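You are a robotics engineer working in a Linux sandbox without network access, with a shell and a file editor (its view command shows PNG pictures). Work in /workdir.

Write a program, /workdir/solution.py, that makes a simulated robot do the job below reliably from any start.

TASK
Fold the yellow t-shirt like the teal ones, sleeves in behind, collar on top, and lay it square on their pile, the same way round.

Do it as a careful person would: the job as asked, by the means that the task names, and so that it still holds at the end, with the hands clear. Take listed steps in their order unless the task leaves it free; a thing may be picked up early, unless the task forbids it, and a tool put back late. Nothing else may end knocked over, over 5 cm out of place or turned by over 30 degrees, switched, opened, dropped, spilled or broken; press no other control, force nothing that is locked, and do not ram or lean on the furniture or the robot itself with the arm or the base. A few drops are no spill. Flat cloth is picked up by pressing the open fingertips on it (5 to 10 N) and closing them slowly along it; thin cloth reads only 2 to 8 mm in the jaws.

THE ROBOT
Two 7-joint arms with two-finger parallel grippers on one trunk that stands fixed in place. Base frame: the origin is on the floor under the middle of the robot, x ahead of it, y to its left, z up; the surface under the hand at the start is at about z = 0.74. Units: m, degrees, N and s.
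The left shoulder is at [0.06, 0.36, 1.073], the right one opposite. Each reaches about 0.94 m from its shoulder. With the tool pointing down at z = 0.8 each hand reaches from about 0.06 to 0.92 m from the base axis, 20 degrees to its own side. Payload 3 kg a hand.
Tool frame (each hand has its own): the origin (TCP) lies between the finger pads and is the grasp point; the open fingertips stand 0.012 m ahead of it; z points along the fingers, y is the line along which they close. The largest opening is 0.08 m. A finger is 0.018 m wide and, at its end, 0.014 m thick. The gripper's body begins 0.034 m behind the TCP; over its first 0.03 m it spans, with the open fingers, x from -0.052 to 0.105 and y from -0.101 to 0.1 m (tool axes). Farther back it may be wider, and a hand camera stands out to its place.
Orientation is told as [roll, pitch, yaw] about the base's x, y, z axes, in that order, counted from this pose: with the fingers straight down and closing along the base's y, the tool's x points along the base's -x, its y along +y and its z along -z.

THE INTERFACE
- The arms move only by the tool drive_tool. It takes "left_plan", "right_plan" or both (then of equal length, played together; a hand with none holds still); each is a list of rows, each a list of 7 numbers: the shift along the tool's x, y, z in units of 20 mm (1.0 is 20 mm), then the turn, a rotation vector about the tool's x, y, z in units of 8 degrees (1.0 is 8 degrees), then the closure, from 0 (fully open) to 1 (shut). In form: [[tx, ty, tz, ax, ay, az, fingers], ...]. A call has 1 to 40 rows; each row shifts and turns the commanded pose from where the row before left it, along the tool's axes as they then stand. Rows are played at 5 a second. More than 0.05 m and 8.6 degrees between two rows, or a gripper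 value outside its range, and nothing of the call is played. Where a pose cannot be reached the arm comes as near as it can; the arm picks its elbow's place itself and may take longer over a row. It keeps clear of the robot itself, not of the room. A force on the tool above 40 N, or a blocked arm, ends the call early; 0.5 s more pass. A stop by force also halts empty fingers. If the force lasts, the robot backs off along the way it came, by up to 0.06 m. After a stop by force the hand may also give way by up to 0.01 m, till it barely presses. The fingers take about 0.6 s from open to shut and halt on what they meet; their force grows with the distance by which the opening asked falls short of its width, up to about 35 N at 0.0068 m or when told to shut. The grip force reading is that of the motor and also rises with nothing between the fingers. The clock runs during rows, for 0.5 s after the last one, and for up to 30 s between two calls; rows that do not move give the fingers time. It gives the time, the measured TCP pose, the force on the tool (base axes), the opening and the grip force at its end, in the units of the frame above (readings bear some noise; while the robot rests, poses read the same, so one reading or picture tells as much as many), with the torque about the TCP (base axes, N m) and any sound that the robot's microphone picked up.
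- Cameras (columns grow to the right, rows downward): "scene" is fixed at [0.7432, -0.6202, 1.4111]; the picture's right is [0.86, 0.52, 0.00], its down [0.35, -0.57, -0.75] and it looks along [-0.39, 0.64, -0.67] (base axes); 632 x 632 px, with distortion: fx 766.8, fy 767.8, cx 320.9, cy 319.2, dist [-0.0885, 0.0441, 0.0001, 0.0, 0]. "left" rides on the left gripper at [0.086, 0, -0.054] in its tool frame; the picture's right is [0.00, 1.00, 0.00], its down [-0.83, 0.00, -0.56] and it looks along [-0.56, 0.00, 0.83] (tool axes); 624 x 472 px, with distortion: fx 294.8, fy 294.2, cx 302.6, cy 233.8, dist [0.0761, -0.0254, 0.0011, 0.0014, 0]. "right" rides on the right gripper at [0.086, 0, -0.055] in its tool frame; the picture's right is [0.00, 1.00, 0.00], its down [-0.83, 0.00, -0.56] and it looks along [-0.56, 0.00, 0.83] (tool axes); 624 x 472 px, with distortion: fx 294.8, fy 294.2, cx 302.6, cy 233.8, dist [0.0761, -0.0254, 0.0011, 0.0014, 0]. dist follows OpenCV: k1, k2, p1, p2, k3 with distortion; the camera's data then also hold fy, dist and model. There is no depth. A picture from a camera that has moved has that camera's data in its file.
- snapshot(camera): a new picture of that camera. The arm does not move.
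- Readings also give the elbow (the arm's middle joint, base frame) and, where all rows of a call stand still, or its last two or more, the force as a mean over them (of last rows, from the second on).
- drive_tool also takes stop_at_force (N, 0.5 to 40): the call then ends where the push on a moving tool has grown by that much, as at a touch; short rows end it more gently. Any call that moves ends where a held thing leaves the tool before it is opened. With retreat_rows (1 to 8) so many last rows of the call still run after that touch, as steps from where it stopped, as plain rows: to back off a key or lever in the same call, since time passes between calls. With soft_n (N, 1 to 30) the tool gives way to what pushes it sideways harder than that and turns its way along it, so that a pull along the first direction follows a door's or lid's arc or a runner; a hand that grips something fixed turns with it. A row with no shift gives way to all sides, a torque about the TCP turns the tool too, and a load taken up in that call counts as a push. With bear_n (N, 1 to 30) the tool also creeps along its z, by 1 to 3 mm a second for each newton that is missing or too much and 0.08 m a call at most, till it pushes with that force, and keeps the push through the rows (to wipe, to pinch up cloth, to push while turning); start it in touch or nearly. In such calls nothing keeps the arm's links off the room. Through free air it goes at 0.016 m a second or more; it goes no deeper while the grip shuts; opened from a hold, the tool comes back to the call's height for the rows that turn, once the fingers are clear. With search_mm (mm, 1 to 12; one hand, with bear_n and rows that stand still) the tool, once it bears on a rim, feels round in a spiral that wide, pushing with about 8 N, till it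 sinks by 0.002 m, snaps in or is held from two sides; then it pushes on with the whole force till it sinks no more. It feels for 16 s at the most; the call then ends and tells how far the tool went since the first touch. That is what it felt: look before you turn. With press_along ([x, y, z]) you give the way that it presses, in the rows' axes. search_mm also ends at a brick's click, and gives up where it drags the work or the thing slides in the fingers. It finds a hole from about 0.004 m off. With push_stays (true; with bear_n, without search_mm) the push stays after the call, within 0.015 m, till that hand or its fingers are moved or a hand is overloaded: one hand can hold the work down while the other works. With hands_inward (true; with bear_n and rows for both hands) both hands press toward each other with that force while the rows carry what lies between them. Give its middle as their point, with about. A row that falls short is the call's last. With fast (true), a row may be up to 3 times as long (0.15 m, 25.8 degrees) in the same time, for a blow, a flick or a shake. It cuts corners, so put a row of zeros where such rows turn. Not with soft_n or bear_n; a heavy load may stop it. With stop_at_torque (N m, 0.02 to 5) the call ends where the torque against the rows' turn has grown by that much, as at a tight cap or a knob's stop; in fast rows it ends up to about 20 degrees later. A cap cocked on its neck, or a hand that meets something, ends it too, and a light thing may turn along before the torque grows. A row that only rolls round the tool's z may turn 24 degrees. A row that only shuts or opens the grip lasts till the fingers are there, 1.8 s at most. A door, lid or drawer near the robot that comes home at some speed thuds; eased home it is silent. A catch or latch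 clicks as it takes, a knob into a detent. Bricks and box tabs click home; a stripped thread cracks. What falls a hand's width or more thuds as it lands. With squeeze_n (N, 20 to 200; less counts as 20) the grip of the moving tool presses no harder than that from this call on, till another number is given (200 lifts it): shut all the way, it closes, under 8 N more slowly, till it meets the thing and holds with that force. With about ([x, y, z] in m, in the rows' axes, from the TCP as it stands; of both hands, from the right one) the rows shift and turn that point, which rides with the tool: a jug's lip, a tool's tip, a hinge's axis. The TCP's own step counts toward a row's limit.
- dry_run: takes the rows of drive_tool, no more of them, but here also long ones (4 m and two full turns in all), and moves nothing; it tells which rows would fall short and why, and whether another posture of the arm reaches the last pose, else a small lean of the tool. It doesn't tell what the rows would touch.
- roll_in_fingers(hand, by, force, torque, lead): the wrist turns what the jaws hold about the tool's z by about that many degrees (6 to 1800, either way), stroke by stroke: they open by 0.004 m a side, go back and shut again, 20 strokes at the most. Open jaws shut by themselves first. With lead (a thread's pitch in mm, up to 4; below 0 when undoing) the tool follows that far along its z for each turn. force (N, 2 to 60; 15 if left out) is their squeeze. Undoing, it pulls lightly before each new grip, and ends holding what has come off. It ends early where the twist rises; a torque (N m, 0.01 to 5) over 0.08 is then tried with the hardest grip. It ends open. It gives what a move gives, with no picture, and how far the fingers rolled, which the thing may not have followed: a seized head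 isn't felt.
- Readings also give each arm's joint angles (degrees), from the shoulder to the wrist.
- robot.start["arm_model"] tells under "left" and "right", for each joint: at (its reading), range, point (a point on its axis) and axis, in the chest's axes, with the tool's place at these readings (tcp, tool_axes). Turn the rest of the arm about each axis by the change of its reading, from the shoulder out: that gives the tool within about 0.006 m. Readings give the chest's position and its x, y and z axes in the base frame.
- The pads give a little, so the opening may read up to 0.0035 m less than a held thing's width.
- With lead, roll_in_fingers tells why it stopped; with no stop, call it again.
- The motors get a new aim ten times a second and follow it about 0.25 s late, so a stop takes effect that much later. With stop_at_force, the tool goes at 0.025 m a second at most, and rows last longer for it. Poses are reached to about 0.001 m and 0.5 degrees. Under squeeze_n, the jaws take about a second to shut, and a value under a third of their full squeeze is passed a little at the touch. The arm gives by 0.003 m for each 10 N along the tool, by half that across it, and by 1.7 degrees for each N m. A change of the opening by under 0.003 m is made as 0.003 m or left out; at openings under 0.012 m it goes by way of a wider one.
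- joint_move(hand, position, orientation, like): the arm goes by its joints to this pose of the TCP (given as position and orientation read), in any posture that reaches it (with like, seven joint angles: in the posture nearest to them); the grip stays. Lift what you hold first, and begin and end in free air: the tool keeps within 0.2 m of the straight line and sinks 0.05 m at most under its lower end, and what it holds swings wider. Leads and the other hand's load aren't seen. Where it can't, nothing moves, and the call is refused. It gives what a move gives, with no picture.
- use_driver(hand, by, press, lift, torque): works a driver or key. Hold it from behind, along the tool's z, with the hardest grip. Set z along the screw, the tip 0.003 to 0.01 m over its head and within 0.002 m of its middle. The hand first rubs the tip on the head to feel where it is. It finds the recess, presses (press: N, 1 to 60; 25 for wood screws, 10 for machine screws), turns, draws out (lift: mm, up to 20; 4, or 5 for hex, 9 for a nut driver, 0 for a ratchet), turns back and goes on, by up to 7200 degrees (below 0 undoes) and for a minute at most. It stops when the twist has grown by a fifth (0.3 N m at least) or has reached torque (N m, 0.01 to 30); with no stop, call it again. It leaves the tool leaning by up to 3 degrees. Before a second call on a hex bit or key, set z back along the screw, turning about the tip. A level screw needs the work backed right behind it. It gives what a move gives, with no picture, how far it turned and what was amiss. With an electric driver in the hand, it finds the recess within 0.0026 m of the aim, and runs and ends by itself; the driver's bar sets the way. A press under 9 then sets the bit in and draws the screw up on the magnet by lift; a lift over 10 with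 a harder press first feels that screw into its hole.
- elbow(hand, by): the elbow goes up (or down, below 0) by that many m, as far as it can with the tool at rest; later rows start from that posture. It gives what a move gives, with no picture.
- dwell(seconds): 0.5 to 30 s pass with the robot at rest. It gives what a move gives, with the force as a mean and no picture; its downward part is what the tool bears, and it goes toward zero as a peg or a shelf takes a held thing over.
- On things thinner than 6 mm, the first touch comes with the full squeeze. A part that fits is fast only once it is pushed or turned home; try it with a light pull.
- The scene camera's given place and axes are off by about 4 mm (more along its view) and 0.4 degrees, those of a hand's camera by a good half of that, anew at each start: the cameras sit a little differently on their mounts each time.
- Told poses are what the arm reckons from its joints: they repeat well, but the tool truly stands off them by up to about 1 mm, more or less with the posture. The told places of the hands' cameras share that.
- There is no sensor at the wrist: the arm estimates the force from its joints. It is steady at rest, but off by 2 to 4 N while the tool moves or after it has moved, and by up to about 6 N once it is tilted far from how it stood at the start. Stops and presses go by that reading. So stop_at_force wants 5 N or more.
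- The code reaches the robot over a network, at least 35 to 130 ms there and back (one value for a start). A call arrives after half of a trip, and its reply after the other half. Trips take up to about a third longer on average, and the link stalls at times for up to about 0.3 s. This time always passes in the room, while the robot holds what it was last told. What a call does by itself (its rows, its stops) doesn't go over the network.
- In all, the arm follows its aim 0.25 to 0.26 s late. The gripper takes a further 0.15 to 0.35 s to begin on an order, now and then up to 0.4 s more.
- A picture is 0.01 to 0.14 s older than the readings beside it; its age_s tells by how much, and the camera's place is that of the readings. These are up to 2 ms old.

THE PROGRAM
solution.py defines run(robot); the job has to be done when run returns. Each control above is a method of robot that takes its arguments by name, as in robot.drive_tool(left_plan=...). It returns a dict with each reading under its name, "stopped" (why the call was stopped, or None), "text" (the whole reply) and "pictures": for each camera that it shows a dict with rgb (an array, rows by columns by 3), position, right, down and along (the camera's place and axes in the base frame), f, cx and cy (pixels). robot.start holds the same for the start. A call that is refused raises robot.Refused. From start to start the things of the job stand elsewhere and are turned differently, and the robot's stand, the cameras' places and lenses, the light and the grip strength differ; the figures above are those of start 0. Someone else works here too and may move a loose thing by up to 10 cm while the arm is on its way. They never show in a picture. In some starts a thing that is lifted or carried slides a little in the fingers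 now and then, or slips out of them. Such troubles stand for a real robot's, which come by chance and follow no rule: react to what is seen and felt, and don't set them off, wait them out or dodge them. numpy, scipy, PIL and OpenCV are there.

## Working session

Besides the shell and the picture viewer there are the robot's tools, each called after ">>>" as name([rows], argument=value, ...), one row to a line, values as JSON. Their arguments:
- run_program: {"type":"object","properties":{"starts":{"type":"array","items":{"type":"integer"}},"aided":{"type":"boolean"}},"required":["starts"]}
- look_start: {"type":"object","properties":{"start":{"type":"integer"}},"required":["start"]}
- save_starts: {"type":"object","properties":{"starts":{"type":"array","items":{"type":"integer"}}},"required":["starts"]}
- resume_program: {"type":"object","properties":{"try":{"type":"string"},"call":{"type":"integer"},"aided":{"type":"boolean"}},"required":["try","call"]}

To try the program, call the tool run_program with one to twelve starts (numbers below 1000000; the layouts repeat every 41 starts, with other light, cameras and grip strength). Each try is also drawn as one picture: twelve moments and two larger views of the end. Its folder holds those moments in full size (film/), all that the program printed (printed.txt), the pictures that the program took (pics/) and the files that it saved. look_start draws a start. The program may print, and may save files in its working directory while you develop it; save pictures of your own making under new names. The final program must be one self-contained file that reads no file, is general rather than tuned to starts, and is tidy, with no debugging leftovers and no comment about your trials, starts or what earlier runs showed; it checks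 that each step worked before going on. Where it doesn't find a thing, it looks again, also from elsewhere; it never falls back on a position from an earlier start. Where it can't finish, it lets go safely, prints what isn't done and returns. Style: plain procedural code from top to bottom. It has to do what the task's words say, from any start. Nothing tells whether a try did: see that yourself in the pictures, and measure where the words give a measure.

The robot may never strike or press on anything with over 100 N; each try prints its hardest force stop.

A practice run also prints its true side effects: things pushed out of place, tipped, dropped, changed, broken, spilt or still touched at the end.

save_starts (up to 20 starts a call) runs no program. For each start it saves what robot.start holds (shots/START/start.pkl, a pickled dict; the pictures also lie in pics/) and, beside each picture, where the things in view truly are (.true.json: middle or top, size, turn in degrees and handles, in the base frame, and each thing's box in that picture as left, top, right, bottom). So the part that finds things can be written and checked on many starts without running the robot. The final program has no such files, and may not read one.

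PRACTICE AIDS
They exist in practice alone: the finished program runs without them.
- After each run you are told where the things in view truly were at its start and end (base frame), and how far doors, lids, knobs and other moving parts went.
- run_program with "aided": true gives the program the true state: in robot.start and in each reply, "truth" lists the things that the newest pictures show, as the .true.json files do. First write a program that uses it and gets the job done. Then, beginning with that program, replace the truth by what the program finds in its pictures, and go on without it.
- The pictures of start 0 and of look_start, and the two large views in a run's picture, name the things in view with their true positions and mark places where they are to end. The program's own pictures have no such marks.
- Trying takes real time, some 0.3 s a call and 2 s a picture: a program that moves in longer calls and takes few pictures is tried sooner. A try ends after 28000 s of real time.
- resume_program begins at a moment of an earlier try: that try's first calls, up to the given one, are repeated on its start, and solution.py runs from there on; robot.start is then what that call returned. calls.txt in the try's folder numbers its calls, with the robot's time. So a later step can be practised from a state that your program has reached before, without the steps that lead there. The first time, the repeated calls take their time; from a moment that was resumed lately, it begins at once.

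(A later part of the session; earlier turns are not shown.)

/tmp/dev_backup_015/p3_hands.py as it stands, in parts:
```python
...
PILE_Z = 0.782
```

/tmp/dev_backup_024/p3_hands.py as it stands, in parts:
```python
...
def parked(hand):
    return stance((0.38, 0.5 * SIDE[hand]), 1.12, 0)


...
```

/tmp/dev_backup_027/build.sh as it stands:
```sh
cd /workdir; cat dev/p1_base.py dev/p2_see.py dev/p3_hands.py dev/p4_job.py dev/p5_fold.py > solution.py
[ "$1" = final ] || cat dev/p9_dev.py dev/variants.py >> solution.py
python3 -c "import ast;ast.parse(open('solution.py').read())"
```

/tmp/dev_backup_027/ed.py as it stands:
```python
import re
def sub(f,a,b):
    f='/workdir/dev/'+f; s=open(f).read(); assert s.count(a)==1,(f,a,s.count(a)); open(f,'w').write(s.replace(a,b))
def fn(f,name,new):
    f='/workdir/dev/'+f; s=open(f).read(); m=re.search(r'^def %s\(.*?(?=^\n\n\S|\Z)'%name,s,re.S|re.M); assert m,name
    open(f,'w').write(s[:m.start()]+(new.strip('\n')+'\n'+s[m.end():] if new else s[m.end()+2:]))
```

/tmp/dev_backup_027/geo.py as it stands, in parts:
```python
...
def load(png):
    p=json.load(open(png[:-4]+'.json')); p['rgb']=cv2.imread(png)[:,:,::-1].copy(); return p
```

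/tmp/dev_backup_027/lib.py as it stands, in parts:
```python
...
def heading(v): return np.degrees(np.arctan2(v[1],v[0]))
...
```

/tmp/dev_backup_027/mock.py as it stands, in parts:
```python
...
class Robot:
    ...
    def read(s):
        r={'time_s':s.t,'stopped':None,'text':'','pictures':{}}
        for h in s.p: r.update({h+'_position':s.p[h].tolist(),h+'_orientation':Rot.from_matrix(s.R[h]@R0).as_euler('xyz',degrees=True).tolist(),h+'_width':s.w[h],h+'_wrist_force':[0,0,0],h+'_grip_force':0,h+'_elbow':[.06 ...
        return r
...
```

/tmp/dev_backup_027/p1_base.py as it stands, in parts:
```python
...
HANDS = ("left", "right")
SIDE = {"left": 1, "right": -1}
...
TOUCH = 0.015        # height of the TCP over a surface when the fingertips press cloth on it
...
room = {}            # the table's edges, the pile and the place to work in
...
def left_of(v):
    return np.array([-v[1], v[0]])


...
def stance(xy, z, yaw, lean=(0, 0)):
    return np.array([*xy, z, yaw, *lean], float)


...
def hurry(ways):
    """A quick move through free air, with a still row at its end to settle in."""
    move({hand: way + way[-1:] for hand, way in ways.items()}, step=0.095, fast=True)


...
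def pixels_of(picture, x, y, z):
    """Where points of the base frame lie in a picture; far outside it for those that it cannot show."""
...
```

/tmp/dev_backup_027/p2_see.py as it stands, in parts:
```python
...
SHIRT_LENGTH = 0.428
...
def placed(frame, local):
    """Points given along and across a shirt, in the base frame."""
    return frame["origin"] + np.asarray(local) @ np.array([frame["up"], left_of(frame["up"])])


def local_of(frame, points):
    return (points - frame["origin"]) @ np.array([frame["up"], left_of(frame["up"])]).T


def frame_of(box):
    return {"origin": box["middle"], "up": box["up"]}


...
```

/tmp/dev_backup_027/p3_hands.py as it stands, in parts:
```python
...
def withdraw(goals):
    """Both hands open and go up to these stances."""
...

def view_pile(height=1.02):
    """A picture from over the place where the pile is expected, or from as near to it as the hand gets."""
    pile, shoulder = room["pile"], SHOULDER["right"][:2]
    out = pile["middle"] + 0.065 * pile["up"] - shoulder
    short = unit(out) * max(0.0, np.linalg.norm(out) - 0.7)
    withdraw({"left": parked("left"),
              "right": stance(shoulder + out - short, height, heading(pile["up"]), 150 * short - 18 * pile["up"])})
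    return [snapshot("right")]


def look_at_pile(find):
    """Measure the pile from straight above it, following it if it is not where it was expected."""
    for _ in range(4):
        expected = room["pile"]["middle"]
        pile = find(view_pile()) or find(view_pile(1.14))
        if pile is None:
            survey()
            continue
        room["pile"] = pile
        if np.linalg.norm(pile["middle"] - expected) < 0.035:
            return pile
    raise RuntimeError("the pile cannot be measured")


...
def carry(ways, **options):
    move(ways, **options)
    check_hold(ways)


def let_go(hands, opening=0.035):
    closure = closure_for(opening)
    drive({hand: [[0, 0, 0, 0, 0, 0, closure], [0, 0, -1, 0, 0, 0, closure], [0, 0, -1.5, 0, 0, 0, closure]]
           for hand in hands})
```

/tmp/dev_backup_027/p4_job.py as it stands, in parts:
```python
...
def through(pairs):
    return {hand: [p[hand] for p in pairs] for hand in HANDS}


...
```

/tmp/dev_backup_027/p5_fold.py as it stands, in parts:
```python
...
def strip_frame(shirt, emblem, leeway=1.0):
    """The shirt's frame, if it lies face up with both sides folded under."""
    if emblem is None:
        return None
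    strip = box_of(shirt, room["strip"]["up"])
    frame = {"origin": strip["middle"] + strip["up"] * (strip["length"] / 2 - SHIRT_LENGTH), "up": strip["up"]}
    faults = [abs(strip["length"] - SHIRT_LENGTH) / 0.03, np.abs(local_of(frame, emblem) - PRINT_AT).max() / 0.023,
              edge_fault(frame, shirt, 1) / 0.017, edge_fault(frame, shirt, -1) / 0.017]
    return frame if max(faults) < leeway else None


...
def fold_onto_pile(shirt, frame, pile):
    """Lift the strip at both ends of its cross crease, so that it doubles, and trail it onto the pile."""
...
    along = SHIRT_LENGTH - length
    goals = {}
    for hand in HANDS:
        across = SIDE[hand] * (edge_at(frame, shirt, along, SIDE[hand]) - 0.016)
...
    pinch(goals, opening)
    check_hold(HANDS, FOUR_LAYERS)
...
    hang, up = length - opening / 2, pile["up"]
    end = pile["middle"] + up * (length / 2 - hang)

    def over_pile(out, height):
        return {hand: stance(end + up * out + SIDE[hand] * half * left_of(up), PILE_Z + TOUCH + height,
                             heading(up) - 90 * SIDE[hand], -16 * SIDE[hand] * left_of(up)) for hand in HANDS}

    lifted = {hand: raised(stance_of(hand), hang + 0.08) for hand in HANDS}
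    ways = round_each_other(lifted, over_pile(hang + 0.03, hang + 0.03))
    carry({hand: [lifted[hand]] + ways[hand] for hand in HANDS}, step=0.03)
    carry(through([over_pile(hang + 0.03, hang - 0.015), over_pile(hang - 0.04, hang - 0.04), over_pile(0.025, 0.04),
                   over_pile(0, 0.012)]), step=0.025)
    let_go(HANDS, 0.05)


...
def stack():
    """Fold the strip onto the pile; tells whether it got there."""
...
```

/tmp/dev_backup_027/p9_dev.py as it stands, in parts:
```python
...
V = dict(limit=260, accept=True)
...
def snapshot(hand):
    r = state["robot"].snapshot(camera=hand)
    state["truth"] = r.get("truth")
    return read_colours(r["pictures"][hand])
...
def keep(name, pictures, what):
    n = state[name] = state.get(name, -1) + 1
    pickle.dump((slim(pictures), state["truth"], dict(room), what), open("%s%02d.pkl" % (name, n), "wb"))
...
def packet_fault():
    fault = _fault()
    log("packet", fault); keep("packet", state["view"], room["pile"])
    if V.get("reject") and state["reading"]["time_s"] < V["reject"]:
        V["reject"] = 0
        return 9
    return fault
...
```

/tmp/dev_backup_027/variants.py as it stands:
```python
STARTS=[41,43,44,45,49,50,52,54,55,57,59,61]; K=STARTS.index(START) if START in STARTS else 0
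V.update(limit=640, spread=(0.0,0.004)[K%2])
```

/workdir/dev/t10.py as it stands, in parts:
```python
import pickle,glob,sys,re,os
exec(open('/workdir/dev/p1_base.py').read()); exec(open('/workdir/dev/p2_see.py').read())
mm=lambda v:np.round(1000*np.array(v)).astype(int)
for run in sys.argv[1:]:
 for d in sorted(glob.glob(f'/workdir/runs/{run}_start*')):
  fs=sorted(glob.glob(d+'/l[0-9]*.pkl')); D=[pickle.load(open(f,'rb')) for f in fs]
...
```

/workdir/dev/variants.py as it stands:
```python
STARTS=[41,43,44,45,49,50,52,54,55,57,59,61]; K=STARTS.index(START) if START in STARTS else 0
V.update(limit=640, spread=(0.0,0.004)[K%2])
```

View /workdir/dev/o.png

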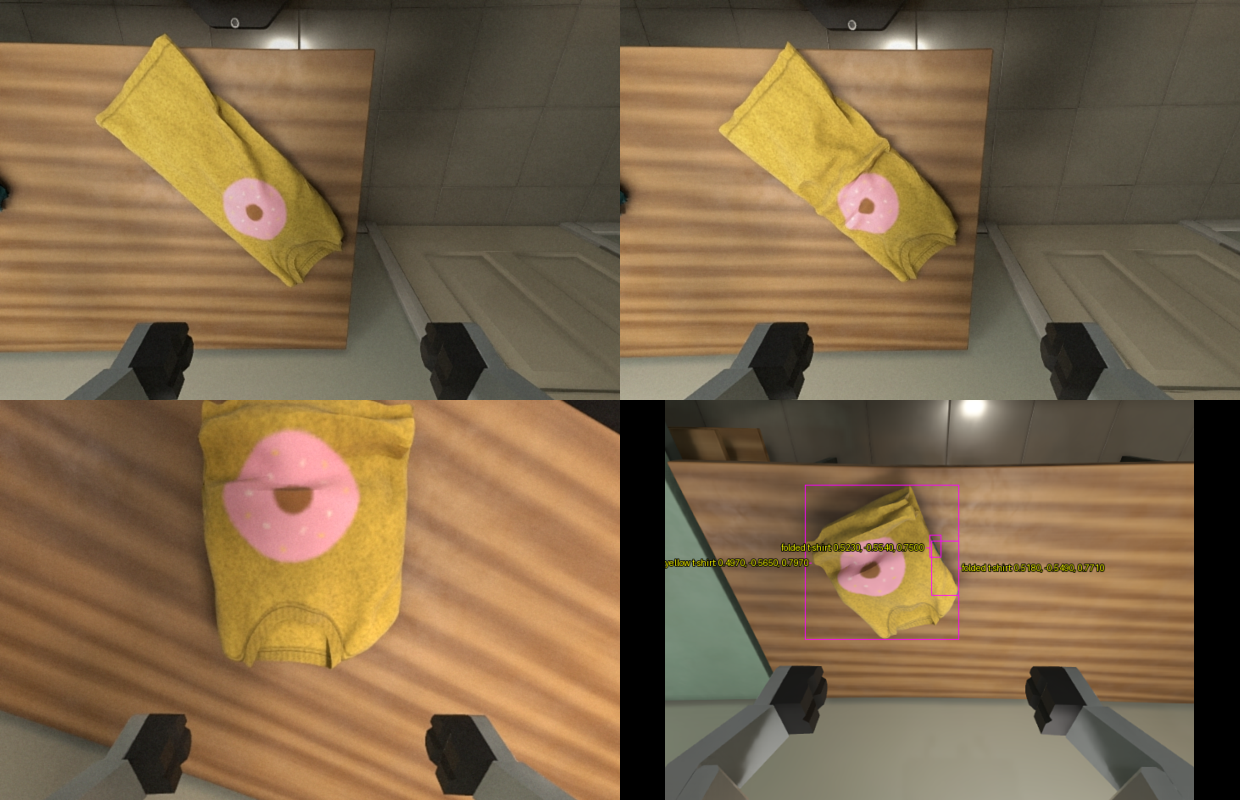

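```bash
cd /workdir; cat > /tmp/e.py <<'EOF'
exec(open('/workdir/dev/ed.py').read())
sub('p3_hands.py','def view_pile(height=1.02)','def view_pile(height=1.08)')
sub('p3_hands.py','0.065 * pile["up"]','0.06 * pile["up"]')
sub('p3_hands.py','np.linalg.norm(out) - 0.7)','np.linalg.norm(out) - 0.68)')
sub('p3_hands.py','150 * short - 18 * pile["up"]','130 * short - 21 * pile["up"]')
sub('p3_hands.py','view_pile(1.14)','view_pile(1.17)')
sub('p5_fold.py','''    faults = [abs(strip["length"] - SHIRT_LENGTH) / 0.03,''','''    faults = [abs(strip["length"] - SHIRT_LENGTH) / 0.018,''')
sub('p5_fold.py','''    def over_pile(out, height):
        return {hand: stance(end + up * out + SIDE[hand] * half * left_of(up), PILE_Z + TOUCH + height,
                             heading(up) - 90 * SIDE[hand], -16 * SIDE[hand] * left_of(up)) for hand in HANDS}
''','''    def over_pile(out, height, lean=0):
        return {hand: stance(end + up * out + SIDE[hand] * half * left_of(up), PILE_Z + TOUCH + height,
                             heading(up) - 90 * SIDE[hand], lean * up - 16 * SIDE[hand] * left_of(up))
                for hand in HANDS}
''')
sub('p5_fold.py','''    carry(through([over_pile(hang + 0.03, hang - 0.015), over_pile(hang - 0.04, hang - 0.04), over_pile(0.025, 0.04),
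                   over_pile(0, 0.012)]), step=0.025)
    let_go(HANDS, 0.05)
''','''    carry(through([over_pile(hang + 0.03, hang - 0.015), over_pile(hang - 0.04, hang - 0.04),
                   over_pile(0.025, 0.04, V["lean"]), over_pile(V["out"], V["z"], V["lean"])]), step=0.025)
    let_go(HANDS, V["open"])
''')
sub('p9_dev.py','''    if V.get("reject")''','''    if V.get("side"):
        up = room["pile"]["up"]
        withdraw({"right": parked("right"), "left": parked("left")})
        hurry({"left": [stance(room["pile"]["middle"] + 0.15 * left_of(up), z, heading(up) - 90, -30 * left_of(up)) for z in (1.0, 0.89)]})
        keep("side", [snapshot("left")], room["pile"])
        if V["side"] == "stop": raise KeyboardInterrupt
        view_pile()
    if V.get("reject")''')
EOF
python3 /tmp/e.py; grep -h " strip " runs/02[456]_start*/log.txt | sed 's/\[ */[/' | tr -d '[]' | awk '$5<1.3 && $6<1.3 {printf "%d ", $3*30}' | tr ' ' '\n' | sort -n | uniq -c | tr '\n' ';'
echo 'V.update(limit=900, lean=28, open=0.026, z=0.016, out=-0.006, side="stop")' > dev/variants.py; sh dev/build.sh
```

```text
     12 0;      9 1;     11 2;      9 3;      5 4;      4 5;      8 6;      1 7;      3 8;      2 9;      2 10;      1 11;      2 13;
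```

>>> resume_program(try="027_start77", call=147, aided=true)

```text
start 77: the program ran to its end; ended at 298 s after 35 calls; force stops 0; side effects: tee pile was pushed out of place; picture: runs/028_start77/film.png
truly, at the start (base frame, m): yellow t-shirt middle [0.612, -0.09, 0.766], its own corners (two of the hem, then the upper outer ends) [[0.627, -0.102, 0.741], [0.61, -0.037, 0.741], [0.599, 0.004, 0.745], [0.654, -0.179, 0.741]], the middle of its top edge [0.644, 0.02, 0.741], 24% lying open; folded t-shirt middle [0.513, -0.502, 0.771], turned -91.0 degrees; folded t-shirt middle [0.523, -0.5, 0.75], turned -93.0 degrees
truly, at the end (base frame, m): yellow t-shirt middle [0.506, -0.38, 0.796], its own corners (two of the hem, then the upper outer ends) [[0.584, -0.33, 0.798], [0.599, -0.438, 0.784], [0.545, -0.364, 0.792], [0.513, -0.333, 0.811]], the middle of its top edge [0.62, -0.371, 0.783], 28% lying open; folded t-shirt middle [0.51, -0.384, 0.771], turned -88.0 degrees; folded t-shirt middle [0.522, -0.387, 0.75], turned -89.0 degrees
LIMIT
```

```bash
cd /workdir; tail -12 runs/028_start77/log.txt | cut -c1-170; cat > dev/side.py <<'EOF'
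import sys,glob,pickle
exec(open('/workdir/dev/p1_base.py').read()); exec(open('/workdir/dev/p2_see.py').read())
tiles=[]
for run in sys.argv[1:]:
 for d in sorted(glob.glob(f'/workdir/runs/{run}_start*'),key=lambda s:int(s.split('start')[-1].split('_')[0])):
  for f in sorted(glob.glob(d+'/side*.pkl'))[:1]:
    pics,T,rm,pile=pickle.load(open(f.replace('side','packet'),'rb'))
    A,B=np.meshgrid(np.arange(-0.15,0.15,.001),np.arange(0.125,-0.125,-.001)); P=placed(frame_of(pile),np.stack([A,B],-1))
    im=cv2.remap(pics[0]['rgb'],*pixels_of(pics[0],P[...,0],P[...,1],.805),cv2.INTER_CUBIC)
    y=[t for t in T or [] if t['name'][0]=='y']
    cv2.putText(im,run+' '+d.split('start')[-1]+(' %.3f'%y[0]['top_z'] if y else ''),(3,12),0,.42,(255,255,255))
    q=pickle.load(open(f,'rb'))[0][0]; A,Z=np.meshgrid(np.arange(-0.15,0.15,.001),np.arange(0.87,0.73,-.001)); P=placed(frame_of(pile),np.stack([A,0*A+.09],-1))
    tiles.append(np.vstack([im,cv2.remap(q['rgb'],*pixels_of(q,P[...,0],P[...,1],Z),cv2.INTER_CUBIC)]))
n=min(4,len(tiles))
while len(tiles)%n: tiles.append(tiles[0]*0)
cv2.imwrite('/workdir/dev/o.png',np.vstack([np.hstack(tiles[i:i+n]) for i in range(0,len(tiles),n)])[:,:,::-1])
EOF
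echo 'V.update(limit=900, lean=0, open=0.05, z=0.012, out=0, side="stop")' > dev/variants.py; sh dev/build.sh
```

```text
254.8 == fold_onto_pile
259.2     12 fast l [0.492 0.206 0.765] [-48.   8.  -9.] w54.7 F[-1.  1. -0.] r [0.58  0.106 0.763] [132.  -8.   9.] w54.7 F[2. 0. 1.] 
269.4     20 bear_n l [0.494 0.204 0.758] [-48.   9.  -9.] w6.5 F[1. 2. 8.] r [0.579 0.108 0.756] [132.  -8.   9.] w7.2 F[2. 0. 7.] 
276.9     31 l [ 0.654 -0.308  1.025] [-87.  18. -36.] w6.5 F[-0.  0. -1.] r [ 0.655 -0.451  1.025] [92. -1. 16.] w6.8 F[ 1.  0. -0.] 
281.2     17 l [ 0.414 -0.321  0.812] [-87.  29. -15.] w6.1 F[-0.  0. -1.] r [ 0.421 -0.462  0.814] [93. 27. 18.] w6.8 F[ 3. -1. -1.] 
287.3     3 l [ 0.39  -0.309  0.854] [-87.  29. -15.] w26.3 F[-1.  1. -1.] r [ 0.398 -0.476  0.856] [93. 27. 17.] w25.6 F[ 2. -1. -0.] 
290.4     11 fast l [0.376 0.5   1.12 ] [0. 0. 0.] w79.9 F[0. 0. 1.] r [ 0.57  -0.385  1.081] [  3. -21.  -1.] w79.9 F[ 1. -0.  2.] 
291.7 REGAIN left [-0.101, 0.5441, 1.2891] [-0.0961, 0.443, 1.348] 1.3 True [14.1, -44.7, -30.6, 145.7, -21.9, 75.8, -3.0] None
291.7 packet 0.6726
294.7     5 fast l [0.38 0.5  1.12] [-0.  0. -0.] w79.9 F[0. 1. 1.] r [ 0.381 -0.5    1.119] [0. 0. 0.] w79.9 F[2. 0. 0.] 
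297.5     11 fast l [ 0.502 -0.236  0.89 ] [-87.   1. -30.] w79.9 F[-0.  2. -0.] 
297.5 END {'limit': 900, 'accept': True, 'lean': 28, 'open': 0.026, 'z': 0.016, 'out': -0.006, 'side': 'stop'}
```

>>> resume_program(try="027_start77", call=147, aided=true)

```text
start 77: the program ran to its end; ended at 290 s after 34 calls; force stops 0; side effects: tee pile was pushed out of place; picture: runs/029_start77/film.png
truly, at the start (base frame, m): yellow t-shirt middle [0.612, -0.09, 0.766], its own corners (two of the hem, then the upper outer ends) [[0.627, -0.102, 0.741], [0.61, -0.037, 0.741], [0.599, 0.004, 0.745], [0.654, -0.179, 0.741]], the middle of its top edge [0.644, 0.02, 0.741], 24% lying open; folded t-shirt middle [0.513, -0.502, 0.771], turned -91.0 degrees; folded t-shirt middle [0.523, -0.5, 0.75], turned -93.0 degrees
truly, at the end (base frame, m): yellow t-shirt middle [0.501, -0.383, 0.797], its own corners (two of the hem, then the upper outer ends) [[0.573, -0.332, 0.789], [0.586, -0.42, 0.79], [0.547, -0.367, 0.795], [0.507, -0.333, 0.811]], the middle of its top edge [0.614, -0.375, 0.783], 28% lying open; folded t-shirt middle [0.51, -0.384, 0.771], turned -88.0 degrees; folded t-shirt middle [0.522, -0.387, 0.75], turned -89.0 degrees
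LIMIT
```

```bash
cd /workdir; python3 dev/side.py 028 029; python3 dev/t9.py 028 029
```

```text
    packet L [81, 90, 99, 95] R [84, 92, 96, 84] ends [-109.  114.] neck [110.  10.]
    packet L [80, 87, 93, 91] R [89, 91, 91, 86] ends [-110.  112.] neck [105.   6.]
```

View /workdir/dev/o.png

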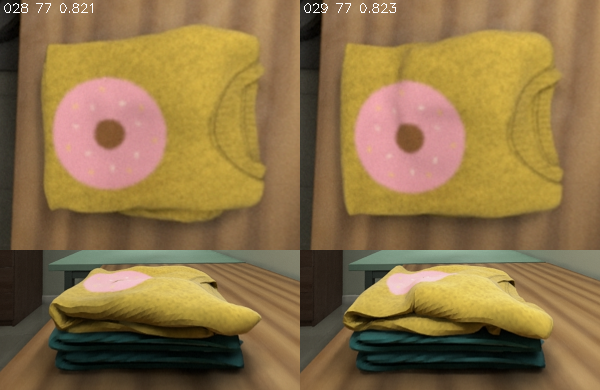

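```bash
cd /workdir; cat > dev/t14.py <<'EOF'
import pickle,glob,sys
exec(open('/workdir/dev/p1_base.py').read()); exec(open('/workdir/dev/p2_see.py').read())
mm=lambda v:np.round(1000*np.array(v)).astype(int)
for run in sys.argv[1:]:
 for d in sorted(glob.glob(f'/workdir/runs/{run}_start*')):
  out=[run,d.split('start')[-1]]
  for f in sorted(glob.glob(d+'/packet*.pkl')):
    pics,T,rm,pile=pickle.load(open(f,'rb')); y=[t for t in T if t['name'][0]=='y'][0]; p=[t for t in T if t['name'][0]=='f']; fr=frame_of(pile)
    out+=['| neck',mm(local_of(fr,np.array(y['neck'][:2]))),y['neck'][2],'hem',mm(local_of(fr,np.array(y['own_corners'])[:2,:2])[:,0])]
    for t in p[:1]: out+=['pile',mm(local_of(fr,np.array(t.get('middle',t.get('center',t.get('centre')))[:2])))]
  print(*out)
EOF
python3 dev/t14.py 025 026 028 029 2>&1 | cut -c1-150
```

```text
025 1
025 12 | neck [111 -16] 0.783 hem [83 85] pile [ 2 -2] | neck [112 -16] 0.783 hem [83 84] pile [1 1]
025 15 | neck [90 -5] 0.786 hem [84 93] pile [ 1 -3] | neck [89 -6] 0.786 hem [82 92] pile [ 0 -2]
025 17 | neck [119  -2] 0.775 hem [68 75] pile [-1  2] | neck [119  -2] 0.773 hem [67 76] pile [-2  6]
025 19 | neck [121  -4] 0.776 hem [90 71] pile [2 0]
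025 26 | neck [106 -16] 0.783 hem [83 91] pile [-1 -2] | neck [107 -17] 0.783 hem [83 86] pile [0 4]
025 27 | neck [115 -18] 0.783 hem [65 84] pile [0 2] | neck [119 -13] 0.77 hem [68 95] pile [-3  1]
025 28 | neck [100   6] 0.783 hem [83 79] pile [-2  0] | neck [106   1] 0.782 hem [90 82] pile [-5  9]
025 30 | neck [96 -4] 0.783 hem [84 84] pile [-2 -1]
025 31 | neck [106  -3] 0.784 hem [83 90] pile [-1 -1]
025 39 | neck [111   0] 0.783 hem [82 84] pile [1 0] | neck [117  -2] 0.782 hem [88 89] pile [6 5]
025 7 | neck [104  12] 0.783 hem [80 75] pile [4 1] | neck [105  13] 0.783 hem [79 73] pile [ 2 10]
026 41 | neck [104  -5] 0.783 hem [81 88] pile [-3 -3] | neck [105  -9] 0.783 hem [82 87] pile [-2  5]
026 43 | neck [110  -3] 0.782 hem [82 75] pile [-4 -2] | neck [113  -8] 0.774 hem [90 78] pile [-6  8]
026 44 | neck [107  19] 0.783 hem [69 73] pile [0 0] | neck [109  20] 0.783 hem [70 73] pile [1 8]
026 45 | neck [118  11] 0.778 hem [54 73] pile [-1  5] | neck [119  11] 0.778 hem [55 74] pile [0 6]
026 49 | neck [118  10] 0.783 hem [67 48] pile [7 1]
026 50 | neck [113   7] 0.783 hem [44 71] pile [ 1 -5]
026 52 | neck [108   0] 0.783 hem [67 78] pile [ 2 -1] | neck [110   0] 0.783 hem [66 78] pile [2 3]
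026 54 | neck [121   1] 0.782 hem [80 70] pile [4 1] | neck [120   1] 0.781 hem [79 68] pile [4 2]
026 55 | neck [113  10] 0.784 hem [63 72] pile [4 0]
026 57 | neck [117   2] 0.783 hem [57 61] pile [4 3] | neck [117   2] 0.783 hem [57 61] pile [4 3]
026 59 | neck [104  -9] 0.783 hem [89 75] pile [3 2] | neck [106  -7] 0.783 hem [89 75] pile [2 5]
026 61 | neck [116  15] 0.781 hem [93 71] pile [0 0] | neck [116  14] 0.78 hem [94 71] pile [-1  6]
028 77 | neck [110  10] 0.783 hem [76 86] pile [0 3]
029 77 | neck [105   6] 0.783 hem [66 74] pile [0 3]
```

```bash
cd /workdir && grep -n 'V\[' dev/p[1-5]_*.py; grep -n '0.017' dev/p5_fold.py; cat dev/build.sh; cat dev/variants.py; wc -l dev/p*.py
```

```text
dev/p5_fold.py:143:                   over_pile(0.025, 0.04, V["lean"]), over_pile(V["out"], V["z"], V["lean"])]), step=0.025)
dev/p5_fold.py:144:    let_go(HANDS, V["open"])
61:              edge_fault(frame, shirt, 1) / 0.017, edge_fault(frame, shirt, -1) / 0.017]
122:    length, opening = pile["length"] + 0.017, 0.055
cd /workdir; cat dev/p1_base.py dev/p2_see.py dev/p3_hands.py dev/p4_job.py dev/p5_fold.py > solution.py
[ "$1" = final ] || cat dev/p9_dev.py dev/variants.py >> solution.py
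python3 -c "import ast;ast.parse(open('solution.py').read())"
V.update(limit=900, lean=0, open=0.05, z=0.012, out=0, side="stop")
  367 dev/p1_base.py
  168 dev/p2_see.py
  133 dev/p3_hands.py
  115 dev/p4_job.py
  299 dev/p5_fold.py
   80 dev/p9_dev.py
   13 dev/packs.py
   17 dev/pick.py
 1192 total
```

```bash
cd /workdir && cat dev/p5_fold.py
```

```text
# ---------------------------------------------------------------- folding

def strip_half():
    """Half the width to fold the shirt to; the folds give a little when it is lifted."""
    return room["pile"]["width"] / 2 - 0.006


def tuck_side(shirt, frame, side):
    """Lift the shirt along a crease, so that side and sleeve hang from it, and lay it down on top of them.
    With the first side it is lifted clear and laid aslant, where the arms have room beside each other."""
    def above(frame, inward, rise, lean=0):
        return {hand: stance(placed(frame, spots[hand] + (taut, -side * inward)), TABLE_Z + TOUCH + rise,
                             heading(frame["up"]), -side * lean * left_of(frame["up"]))
                for hand, taut in zip(HANDS, (0.004, -0.008))}

    # The fold bulges out beyond the line between the fingers, most at the hem.
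    hem, inset = hem_at(frame, shirt, side * strip_half()), 0.006 * state["mishaps"]
    spots = {"left": np.array([0.385 - inset, side * (strip_half() - 0.003)]),
             "right": np.array([hem + 0.028 + inset, side * (strip_half() - 0.011)])}
    spots["right"][0] += max(0.0, room["near"] + 0.018 - placed(frame, spots["right"])[0])
    pinch({hand: touching(hand, placed(frame, spots[hand]), heading(frame["up"])) for hand in HANDS}, 0.045)
    check_hold(HANDS, TWO_LAYERS)
    way = [above(frame, 0.03, 0.04), above(frame, 0.12, 0.15)]
    if side > 0:
        frame = room["strip"]
        way += [above(frame, 0.25, 0.34)] * 5 + [above(frame, 0.25, 0.26), above(frame, 0.15, 0.15)]
    else:
        way += [above(frame, 0.15, 0.15)] * 3
    way += [above(frame, 0.09, 0.12), above(frame, 0.015, 0.045, 8), above(frame, 0, 0.012, 12)]
    carry(through(way), step=0.03)
    let_go(HANDS)


def edge_fault(frame, shirt, side):
    """How far a folded edge strays from where it should run."""
    return max(abs(edge_at(frame, shirt, along, side) - strip_half()) for along in np.linspace(0.04, 0.37, 8))


def flat_frame(shirt, emblem, half_done):
    """The shirt's frame, if it lies flat and face up, with its left side folded under or else with neither."""
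    if emblem is None:
        return None
    frame = fit_flat(shirt, strip_half() if half_done else None)
    faults = [frame["gaps"].mean() / 0.0058, frame["gaps"].max() / 0.022,
              np.abs(local_of(frame, emblem) - PRINT_AT).max() / 0.02,
              max(abs(hem_at(frame, shirt, across)) for across in (-0.06, 0, 0.06)) / 0.025,
              max(abs(edge_at(frame, shirt, along, -1) - across) for along, across in SIDE_SEAM) / 0.025,
              edge_fault(frame, shirt, 1) / 0.016 if half_done else 0]
    return frame if max(faults) < 1 else None


def strip_frame(shirt, emblem, leeway=1.0):
    """The shirt's frame, if it lies face up with both sides folded under."""
    if emblem is None:
        return None
    strip = box_of(shirt, room["strip"]["up"])
    frame = {"origin": strip["middle"] + strip["up"] * (strip["length"] / 2 - SHIRT_LENGTH), "up": strip["up"]}
    faults = [abs(strip["length"] - SHIRT_LENGTH) / 0.018, np.abs(local_of(frame, emblem) - PRINT_AT).max() / 0.023,
              edge_fault(frame, shirt, 1) / 0.017, edge_fault(frame, shirt, -1) / 0.017]
    return frame if max(faults) < leeway else None


def next_step(done):
    """Look at the shirt and do what brings it nearer to a strip; gives the steps done since it was last opened
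    out, or None if it is a strip already."""
    pictures, shirt = look()
    emblem = find_print(pictures, shirt, TABLE_Z + 0.008)
    if strip_frame(shirt, emblem):
        return None
    if pile_has_moved(pictures):
        tried(choose_workplace)
    if state["mishaps"] >= 3:
        open_out(shirt, direction(100 * state["mishaps"] - 75), "right")
        return ["open"]
    for side in (-1, 1):
        frame = flat_frame(shirt, emblem, half_done=side < 0)
        if frame and done.count("tuck") < 3:
            tuck_side(shirt, frame, side)
            return done + ["tuck"]
    frame = fit_shoulders(shirt) if done in ([], ["open"]) else None
    if frame and shows_front(pictures, frame):
        lay_by_shoulders(shirt, frame)
        return done + ["shoulders"]
    # The shirt comes to lie face up if a corner of the wearer's left side is in the right hand, or the reverse.
    if frame and done == ["open"]:
        hand = HANDS[int(frame["up"][1] < 0)]
        open_out(shirt, direction(heading(frame["up"]) - 55 * SIDE[hand]), hand)
    elif done == ["open"]:
        pale = patch(pictures, "pale", TABLE_Z, hull_of(shirt))
        if area_of(pale) > 0.002:
            open_out(shirt, direction(22), HANDS[int(points_of(pale)[:, 1].mean() > room["middle"] - 0.05)])
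        else:
            open_out(shirt, direction(-15), "right")
    elif done:
        open_out(shirt, direction(135 if emblem is None else -115), "right")
    else:
        open_out(shirt, direction(90), "right")
    return ["open"]


def make_strip():
    """Work the shirt until it is a strip as wide as the pile, face up and with the sleeves behind."""
    done = []
    while time_left() > 0:
        try:
            done, state["mishaps"] = next_step(done), 0
        except RuntimeError as trouble:
            report(trouble)
            state["mishaps"] += 1
            if holding_aloft():
                done = []
            set_down()
        if done is None:
            return
    raise RuntimeError("the shirt would not lie flat with its sleeves folded in")


def fold_onto_pile(shirt, frame, pile):
    """Lift the strip at both ends of its cross crease, so that it doubles, and trail it onto the pile."""
    length, opening = pile["length"] + 0.017, 0.055
    along = SHIRT_LENGTH - length
    goals = {}
    for hand in HANDS:
        across = SIDE[hand] * (edge_at(frame, shirt, along, SIDE[hand]) - 0.016)
        goals[hand] = touching(hand, placed(frame, (along, across)), heading(frame["up"]) - 90 * SIDE[hand], 11, 0.003)
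    pinch(goals, opening)
    check_hold(HANDS, FOUR_LAYERS)
    half = np.linalg.norm((goals["left"] - goals["right"])[:2]) / 2 + 0.004     # a taut crease leaves no wrinkles
    hang, up = length - opening / 2, pile["up"]
    end = pile["middle"] + up * (length / 2 - hang)

    def over_pile(out, height, lean=0):
        return {hand: stance(end + up * out + SIDE[hand] * half * left_of(up), PILE_Z + TOUCH + height,
                             heading(up) - 90 * SIDE[hand], lean * up - 16 * SIDE[hand] * left_of(up))
                for hand in HANDS}

    lifted = {hand: raised(stance_of(hand), hang + 0.08) for hand in HANDS}
    ways = round_each_other(lifted, over_pile(hang + 0.03, hang + 0.03))
    carry({hand: [lifted[hand]] + ways[hand] for hand in HANDS}, step=0.03)
    carry(through([over_pile(hang + 0.03, hang - 0.015), over_pile(hang - 0.04, hang - 0.04),
                   over_pile(0.025, 0.04, V["lean"]), over_pile(V["out"], V["z"], V["lean"])]), step=0.025)
    let_go(HANDS, V["open"])


def packet_fault():
    """Under 1 if the folded shirt is square and covers the pile edge to edge, with its print on top in the middle."""
    frame, pictures = frame_of(room["pile"]), view_pile()
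    packet = find_packet(pictures)
    emblem = None if packet is None else find_print(pictures, packet, PACKET_Z + 0.01)
    if emblem is None:
        return np.inf
    box = box_of(packet, frame["up"])
    room["under"] = local_of(frame_of(box), frame["origin"]), heading(frame["up"]) - heading(box["up"])
    size = np.array([room["pile"]["length"], room["pile"]["width"]]) + 0.008     # with the pile's rounded sides
    cloth = local_of(frame, points_of(packet))
    edges = np.array([-cloth.min(0), cloth.max(0)])
    low, high = np.percentile(cloth, [5, 95], axis=0)
    jutting = np.abs(cloth - (low + high) / 2) - (high - low) / 2 / 0.9
    bare = ndimage.binary_opening(on_map(pictures, "teal", PILE_Z), iterations=2)
    faults = [np.abs(edges.sum(0) - size).max() / 0.021, np.abs(edges - size / 2).max() / 0.019, jutting.max() / 0.016,
              (1 - area_of(packet) / edges.sum(0).prod()) / 0.19, abs(local_of(frame_of(box), emblem)[1]) / 0.023,
              outside_distance(packet)[bare].max(initial=0) / 0.045]
    return max(faults)


# ---------------------------------------------------------------- sliding the pile

def push_stances(pile, shift, lean):
    """Where the right hand begins and ends a push, with its open fingertips at the foot of the pile's side."""
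    sides = [(pile["up"] * sign, pile["length"]) for sign in (1, -1)]
    sides += [(left_of(pile["up"]) * sign, pile["width"]) for sign in (1, -1)]
    way, size = max(sides, key=lambda side: side[0] @ shift)
    ahead = way @ shift
    shift = way * ahead + left_of(way) * np.clip(left_of(way) @ shift, -0.2 * ahead, 0.2 * ahead)
    touch = pile["middle"] - way * (size / 2 + 0.015)
    at = stance(touch, TABLE_Z + 0.0165 + 0.00012 * lean, yaw_for("right", touch + shift / 2, left_of(way)), lean * way)
    return shifted(at, -0.03 * way), shifted(at, shift), shift


def push_pile(shift, lean):
    """Slide the pile by about this much; the hand leans back so that its body stays off what lies on top."""
    begin, end, shift = push_stances(room["pile"], shift, lean)
    hurry({"right": [raised(begin, 0.15), raised(begin, 0.07)]})
    move({"right": [begin]}, stop_at_force=9)
    if stance_of("right")[2] < begin[2] + 0.004:
        move({"right": [end]}, step=0.018, stop_at_force=15)
        done = max(0.0, (stance_of("right")[:2] - end[:2] + shift) @ unit(shift))
        room["pile"] = dict(room["pile"], middle=room["pile"]["middle"] + done * unit(shift))
    move({"right": [shifted(stance_of("right"), -0.03 * unit(shift), rise) for rise in (0.003, 0.1)]})


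def slide_pile(stops, find, lean):
    """Push the pile from stop to stop, measuring it after each push; tells whether it got to the last one."""
    for stop in stops:
        for attempt in range(4):
            if np.linalg.norm(stop - room["pile"]["middle"]) < 0.02:
                break
            if not tried(push_pile, stop - room["pile"]["middle"], max(0, lean - 4 * attempt)):
                set_down()
            look_at_pile(find)
    return not stops or np.linalg.norm(stops[-1] - room["pile"]["middle"]) < 0.04


def way_into_reach(pile):
    """The pile's place and the stops on its shortest way to where both hands can work over it, beside the strip."""
    def cost(shifts):
        moved, faults = pile, []
        for shift in shifts:
            pushes = push_stances(moved, shift, 0)[:2]
            moved = dict(moved, middle=moved["middle"] + shift)
            pushes += push_stances(moved, -shift, LOADED_LEAN)[:2]
            faults += [3 * strain("right", s) for s in pushes] + [room["near"] + 0.015 - corners_of(moved)[:, 0].min()]
        corners = corners_of(moved)
        far_left, near_left = np.linalg.norm(corners[[0, 3]] - SHOULDER["left"][:2], axis=1)
        right_arm = corners[2] - SHOULDER["right"][:2]
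        faults += [far_left - 0.87, near_left - 0.78, 0.3 - np.linalg.norm(right_arm),
                   0.001 * (heading(pile["up"]) - heading(right_arm) - 45), corners[:, 0].max() + 0.115 - room["far"],
                   3 * (local_of(room["strip"], corners)[:, 1].max() + 0.12)]
        return sum(0.1 + np.linalg.norm(shift) for shift in shifts) + 30 * np.maximum(faults, 0).sum()

    backs = [[]] + [[-pile["up"] * by] for by in (-0.12, -0.06, *np.arange(0.04, 0.23, 0.03))]
    asides = [[]] + [[left_of(pile["up"]) * by] for by in np.arange(0.04, 0.5, 0.02)]
    shifts = min((order for back in backs for aside in asides for order in (back + aside, aside + back)), key=cost)
    return list(np.cumsum([pile["middle"]] + shifts, axis=0))


# ---------------------------------------------------------------- the job

def choose_workplace():
    """Places for the opened shirt, the flat shirt and the strip: in reach of both hands and clear of the pile."""
    edge, front = corners_of(look_at_pile(find_pile))[:, 1].max(), max(room["near"] + 0.035, 0.35)
    room.update(front=front, middle=max(0.0, edge + 0.27),
                flat={"origin": np.array([front - 0.018, max(-0.02, edge + 0.2)]), "up": direction(10)},
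                strip={"origin": np.array([front, min(0.03, room["left"] - 0.36)]), "up": direction(40)})


def stack():
    """Fold the strip onto the pile; tells whether it got there."""
    for _ in range(3):
        pictures, shirt = look()
        frame = strip_frame(shirt, find_print(pictures, shirt, TABLE_Z + 0.008), 1.3)
        if frame is None:
            break
        if tried(fold_onto_pile, shirt, frame, room["pile"]):
            return True
        set_down()
    return False


def clear_pile():
    """Take the shirt off the pile and away from it."""
    for toward in (90, 150, -90, 30, -150, 120, -30, 180):
        shirt = look()[1]
        if beyond(room["pile"], outline(shirt)).min() > 0.01:
            return
        try:
            let_go([take_tip(shirt, direction(toward), "left")])
        except RuntimeError as trouble:
            report(trouble)
            set_down()


def fold_and_stack():
    """Where both hands cannot reach over the pile, it is slid toward them and back again.
    A shirt that does not lie neatly is taken off and folded anew, as long as there is time."""
    while True:
        choose_workplace()
        make_strip()
        stops = way_into_reach(look_at_pile(find_pile))
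        way_home, last_round = stops[-2::-1], time_left() < 500
        if slide_pile(stops[1:], find_pile, 0) and stack() and (packet_fault() < 1 or last_round):
            if not slide_pile(way_home, find_loaded_pile, LOADED_LEAN):
                raise RuntimeError("the shirt lies on the pile, but the pile is not back in its place")
            if packet_fault() < 1.15:
                return
            if last_round:
                raise RuntimeError("the shirt lies on the pile, but not neatly")
            way_home = stops[:1]
        report("the shirt did not come to lie neatly on the pile")
        clear_pile()
        look_at_pile(find_pile)
        if not slide_pile(way_home, find_pile, 0):
            raise RuntimeError("the shirt is not on the pile, and the pile is not back in its place")


def run(robot):
    state.update(robot=robot, reading=robot.start, closure={hand: 0.0 for hand in HANDS}, mishaps=0)
    room.update(far=0.83, under=((0, 0), 0))     # until the table has been seen, the hands keep well back
    try:
        survey()
        fold_and_stack()
        print("The t-shirt lies folded on the pile.")
    except RuntimeError as trouble:
        print("Not done:", trouble)
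    if any(holds(hand) for hand in HANDS):
        set_down()
    withdraw({hand: parked(hand) for hand in HANDS})
```

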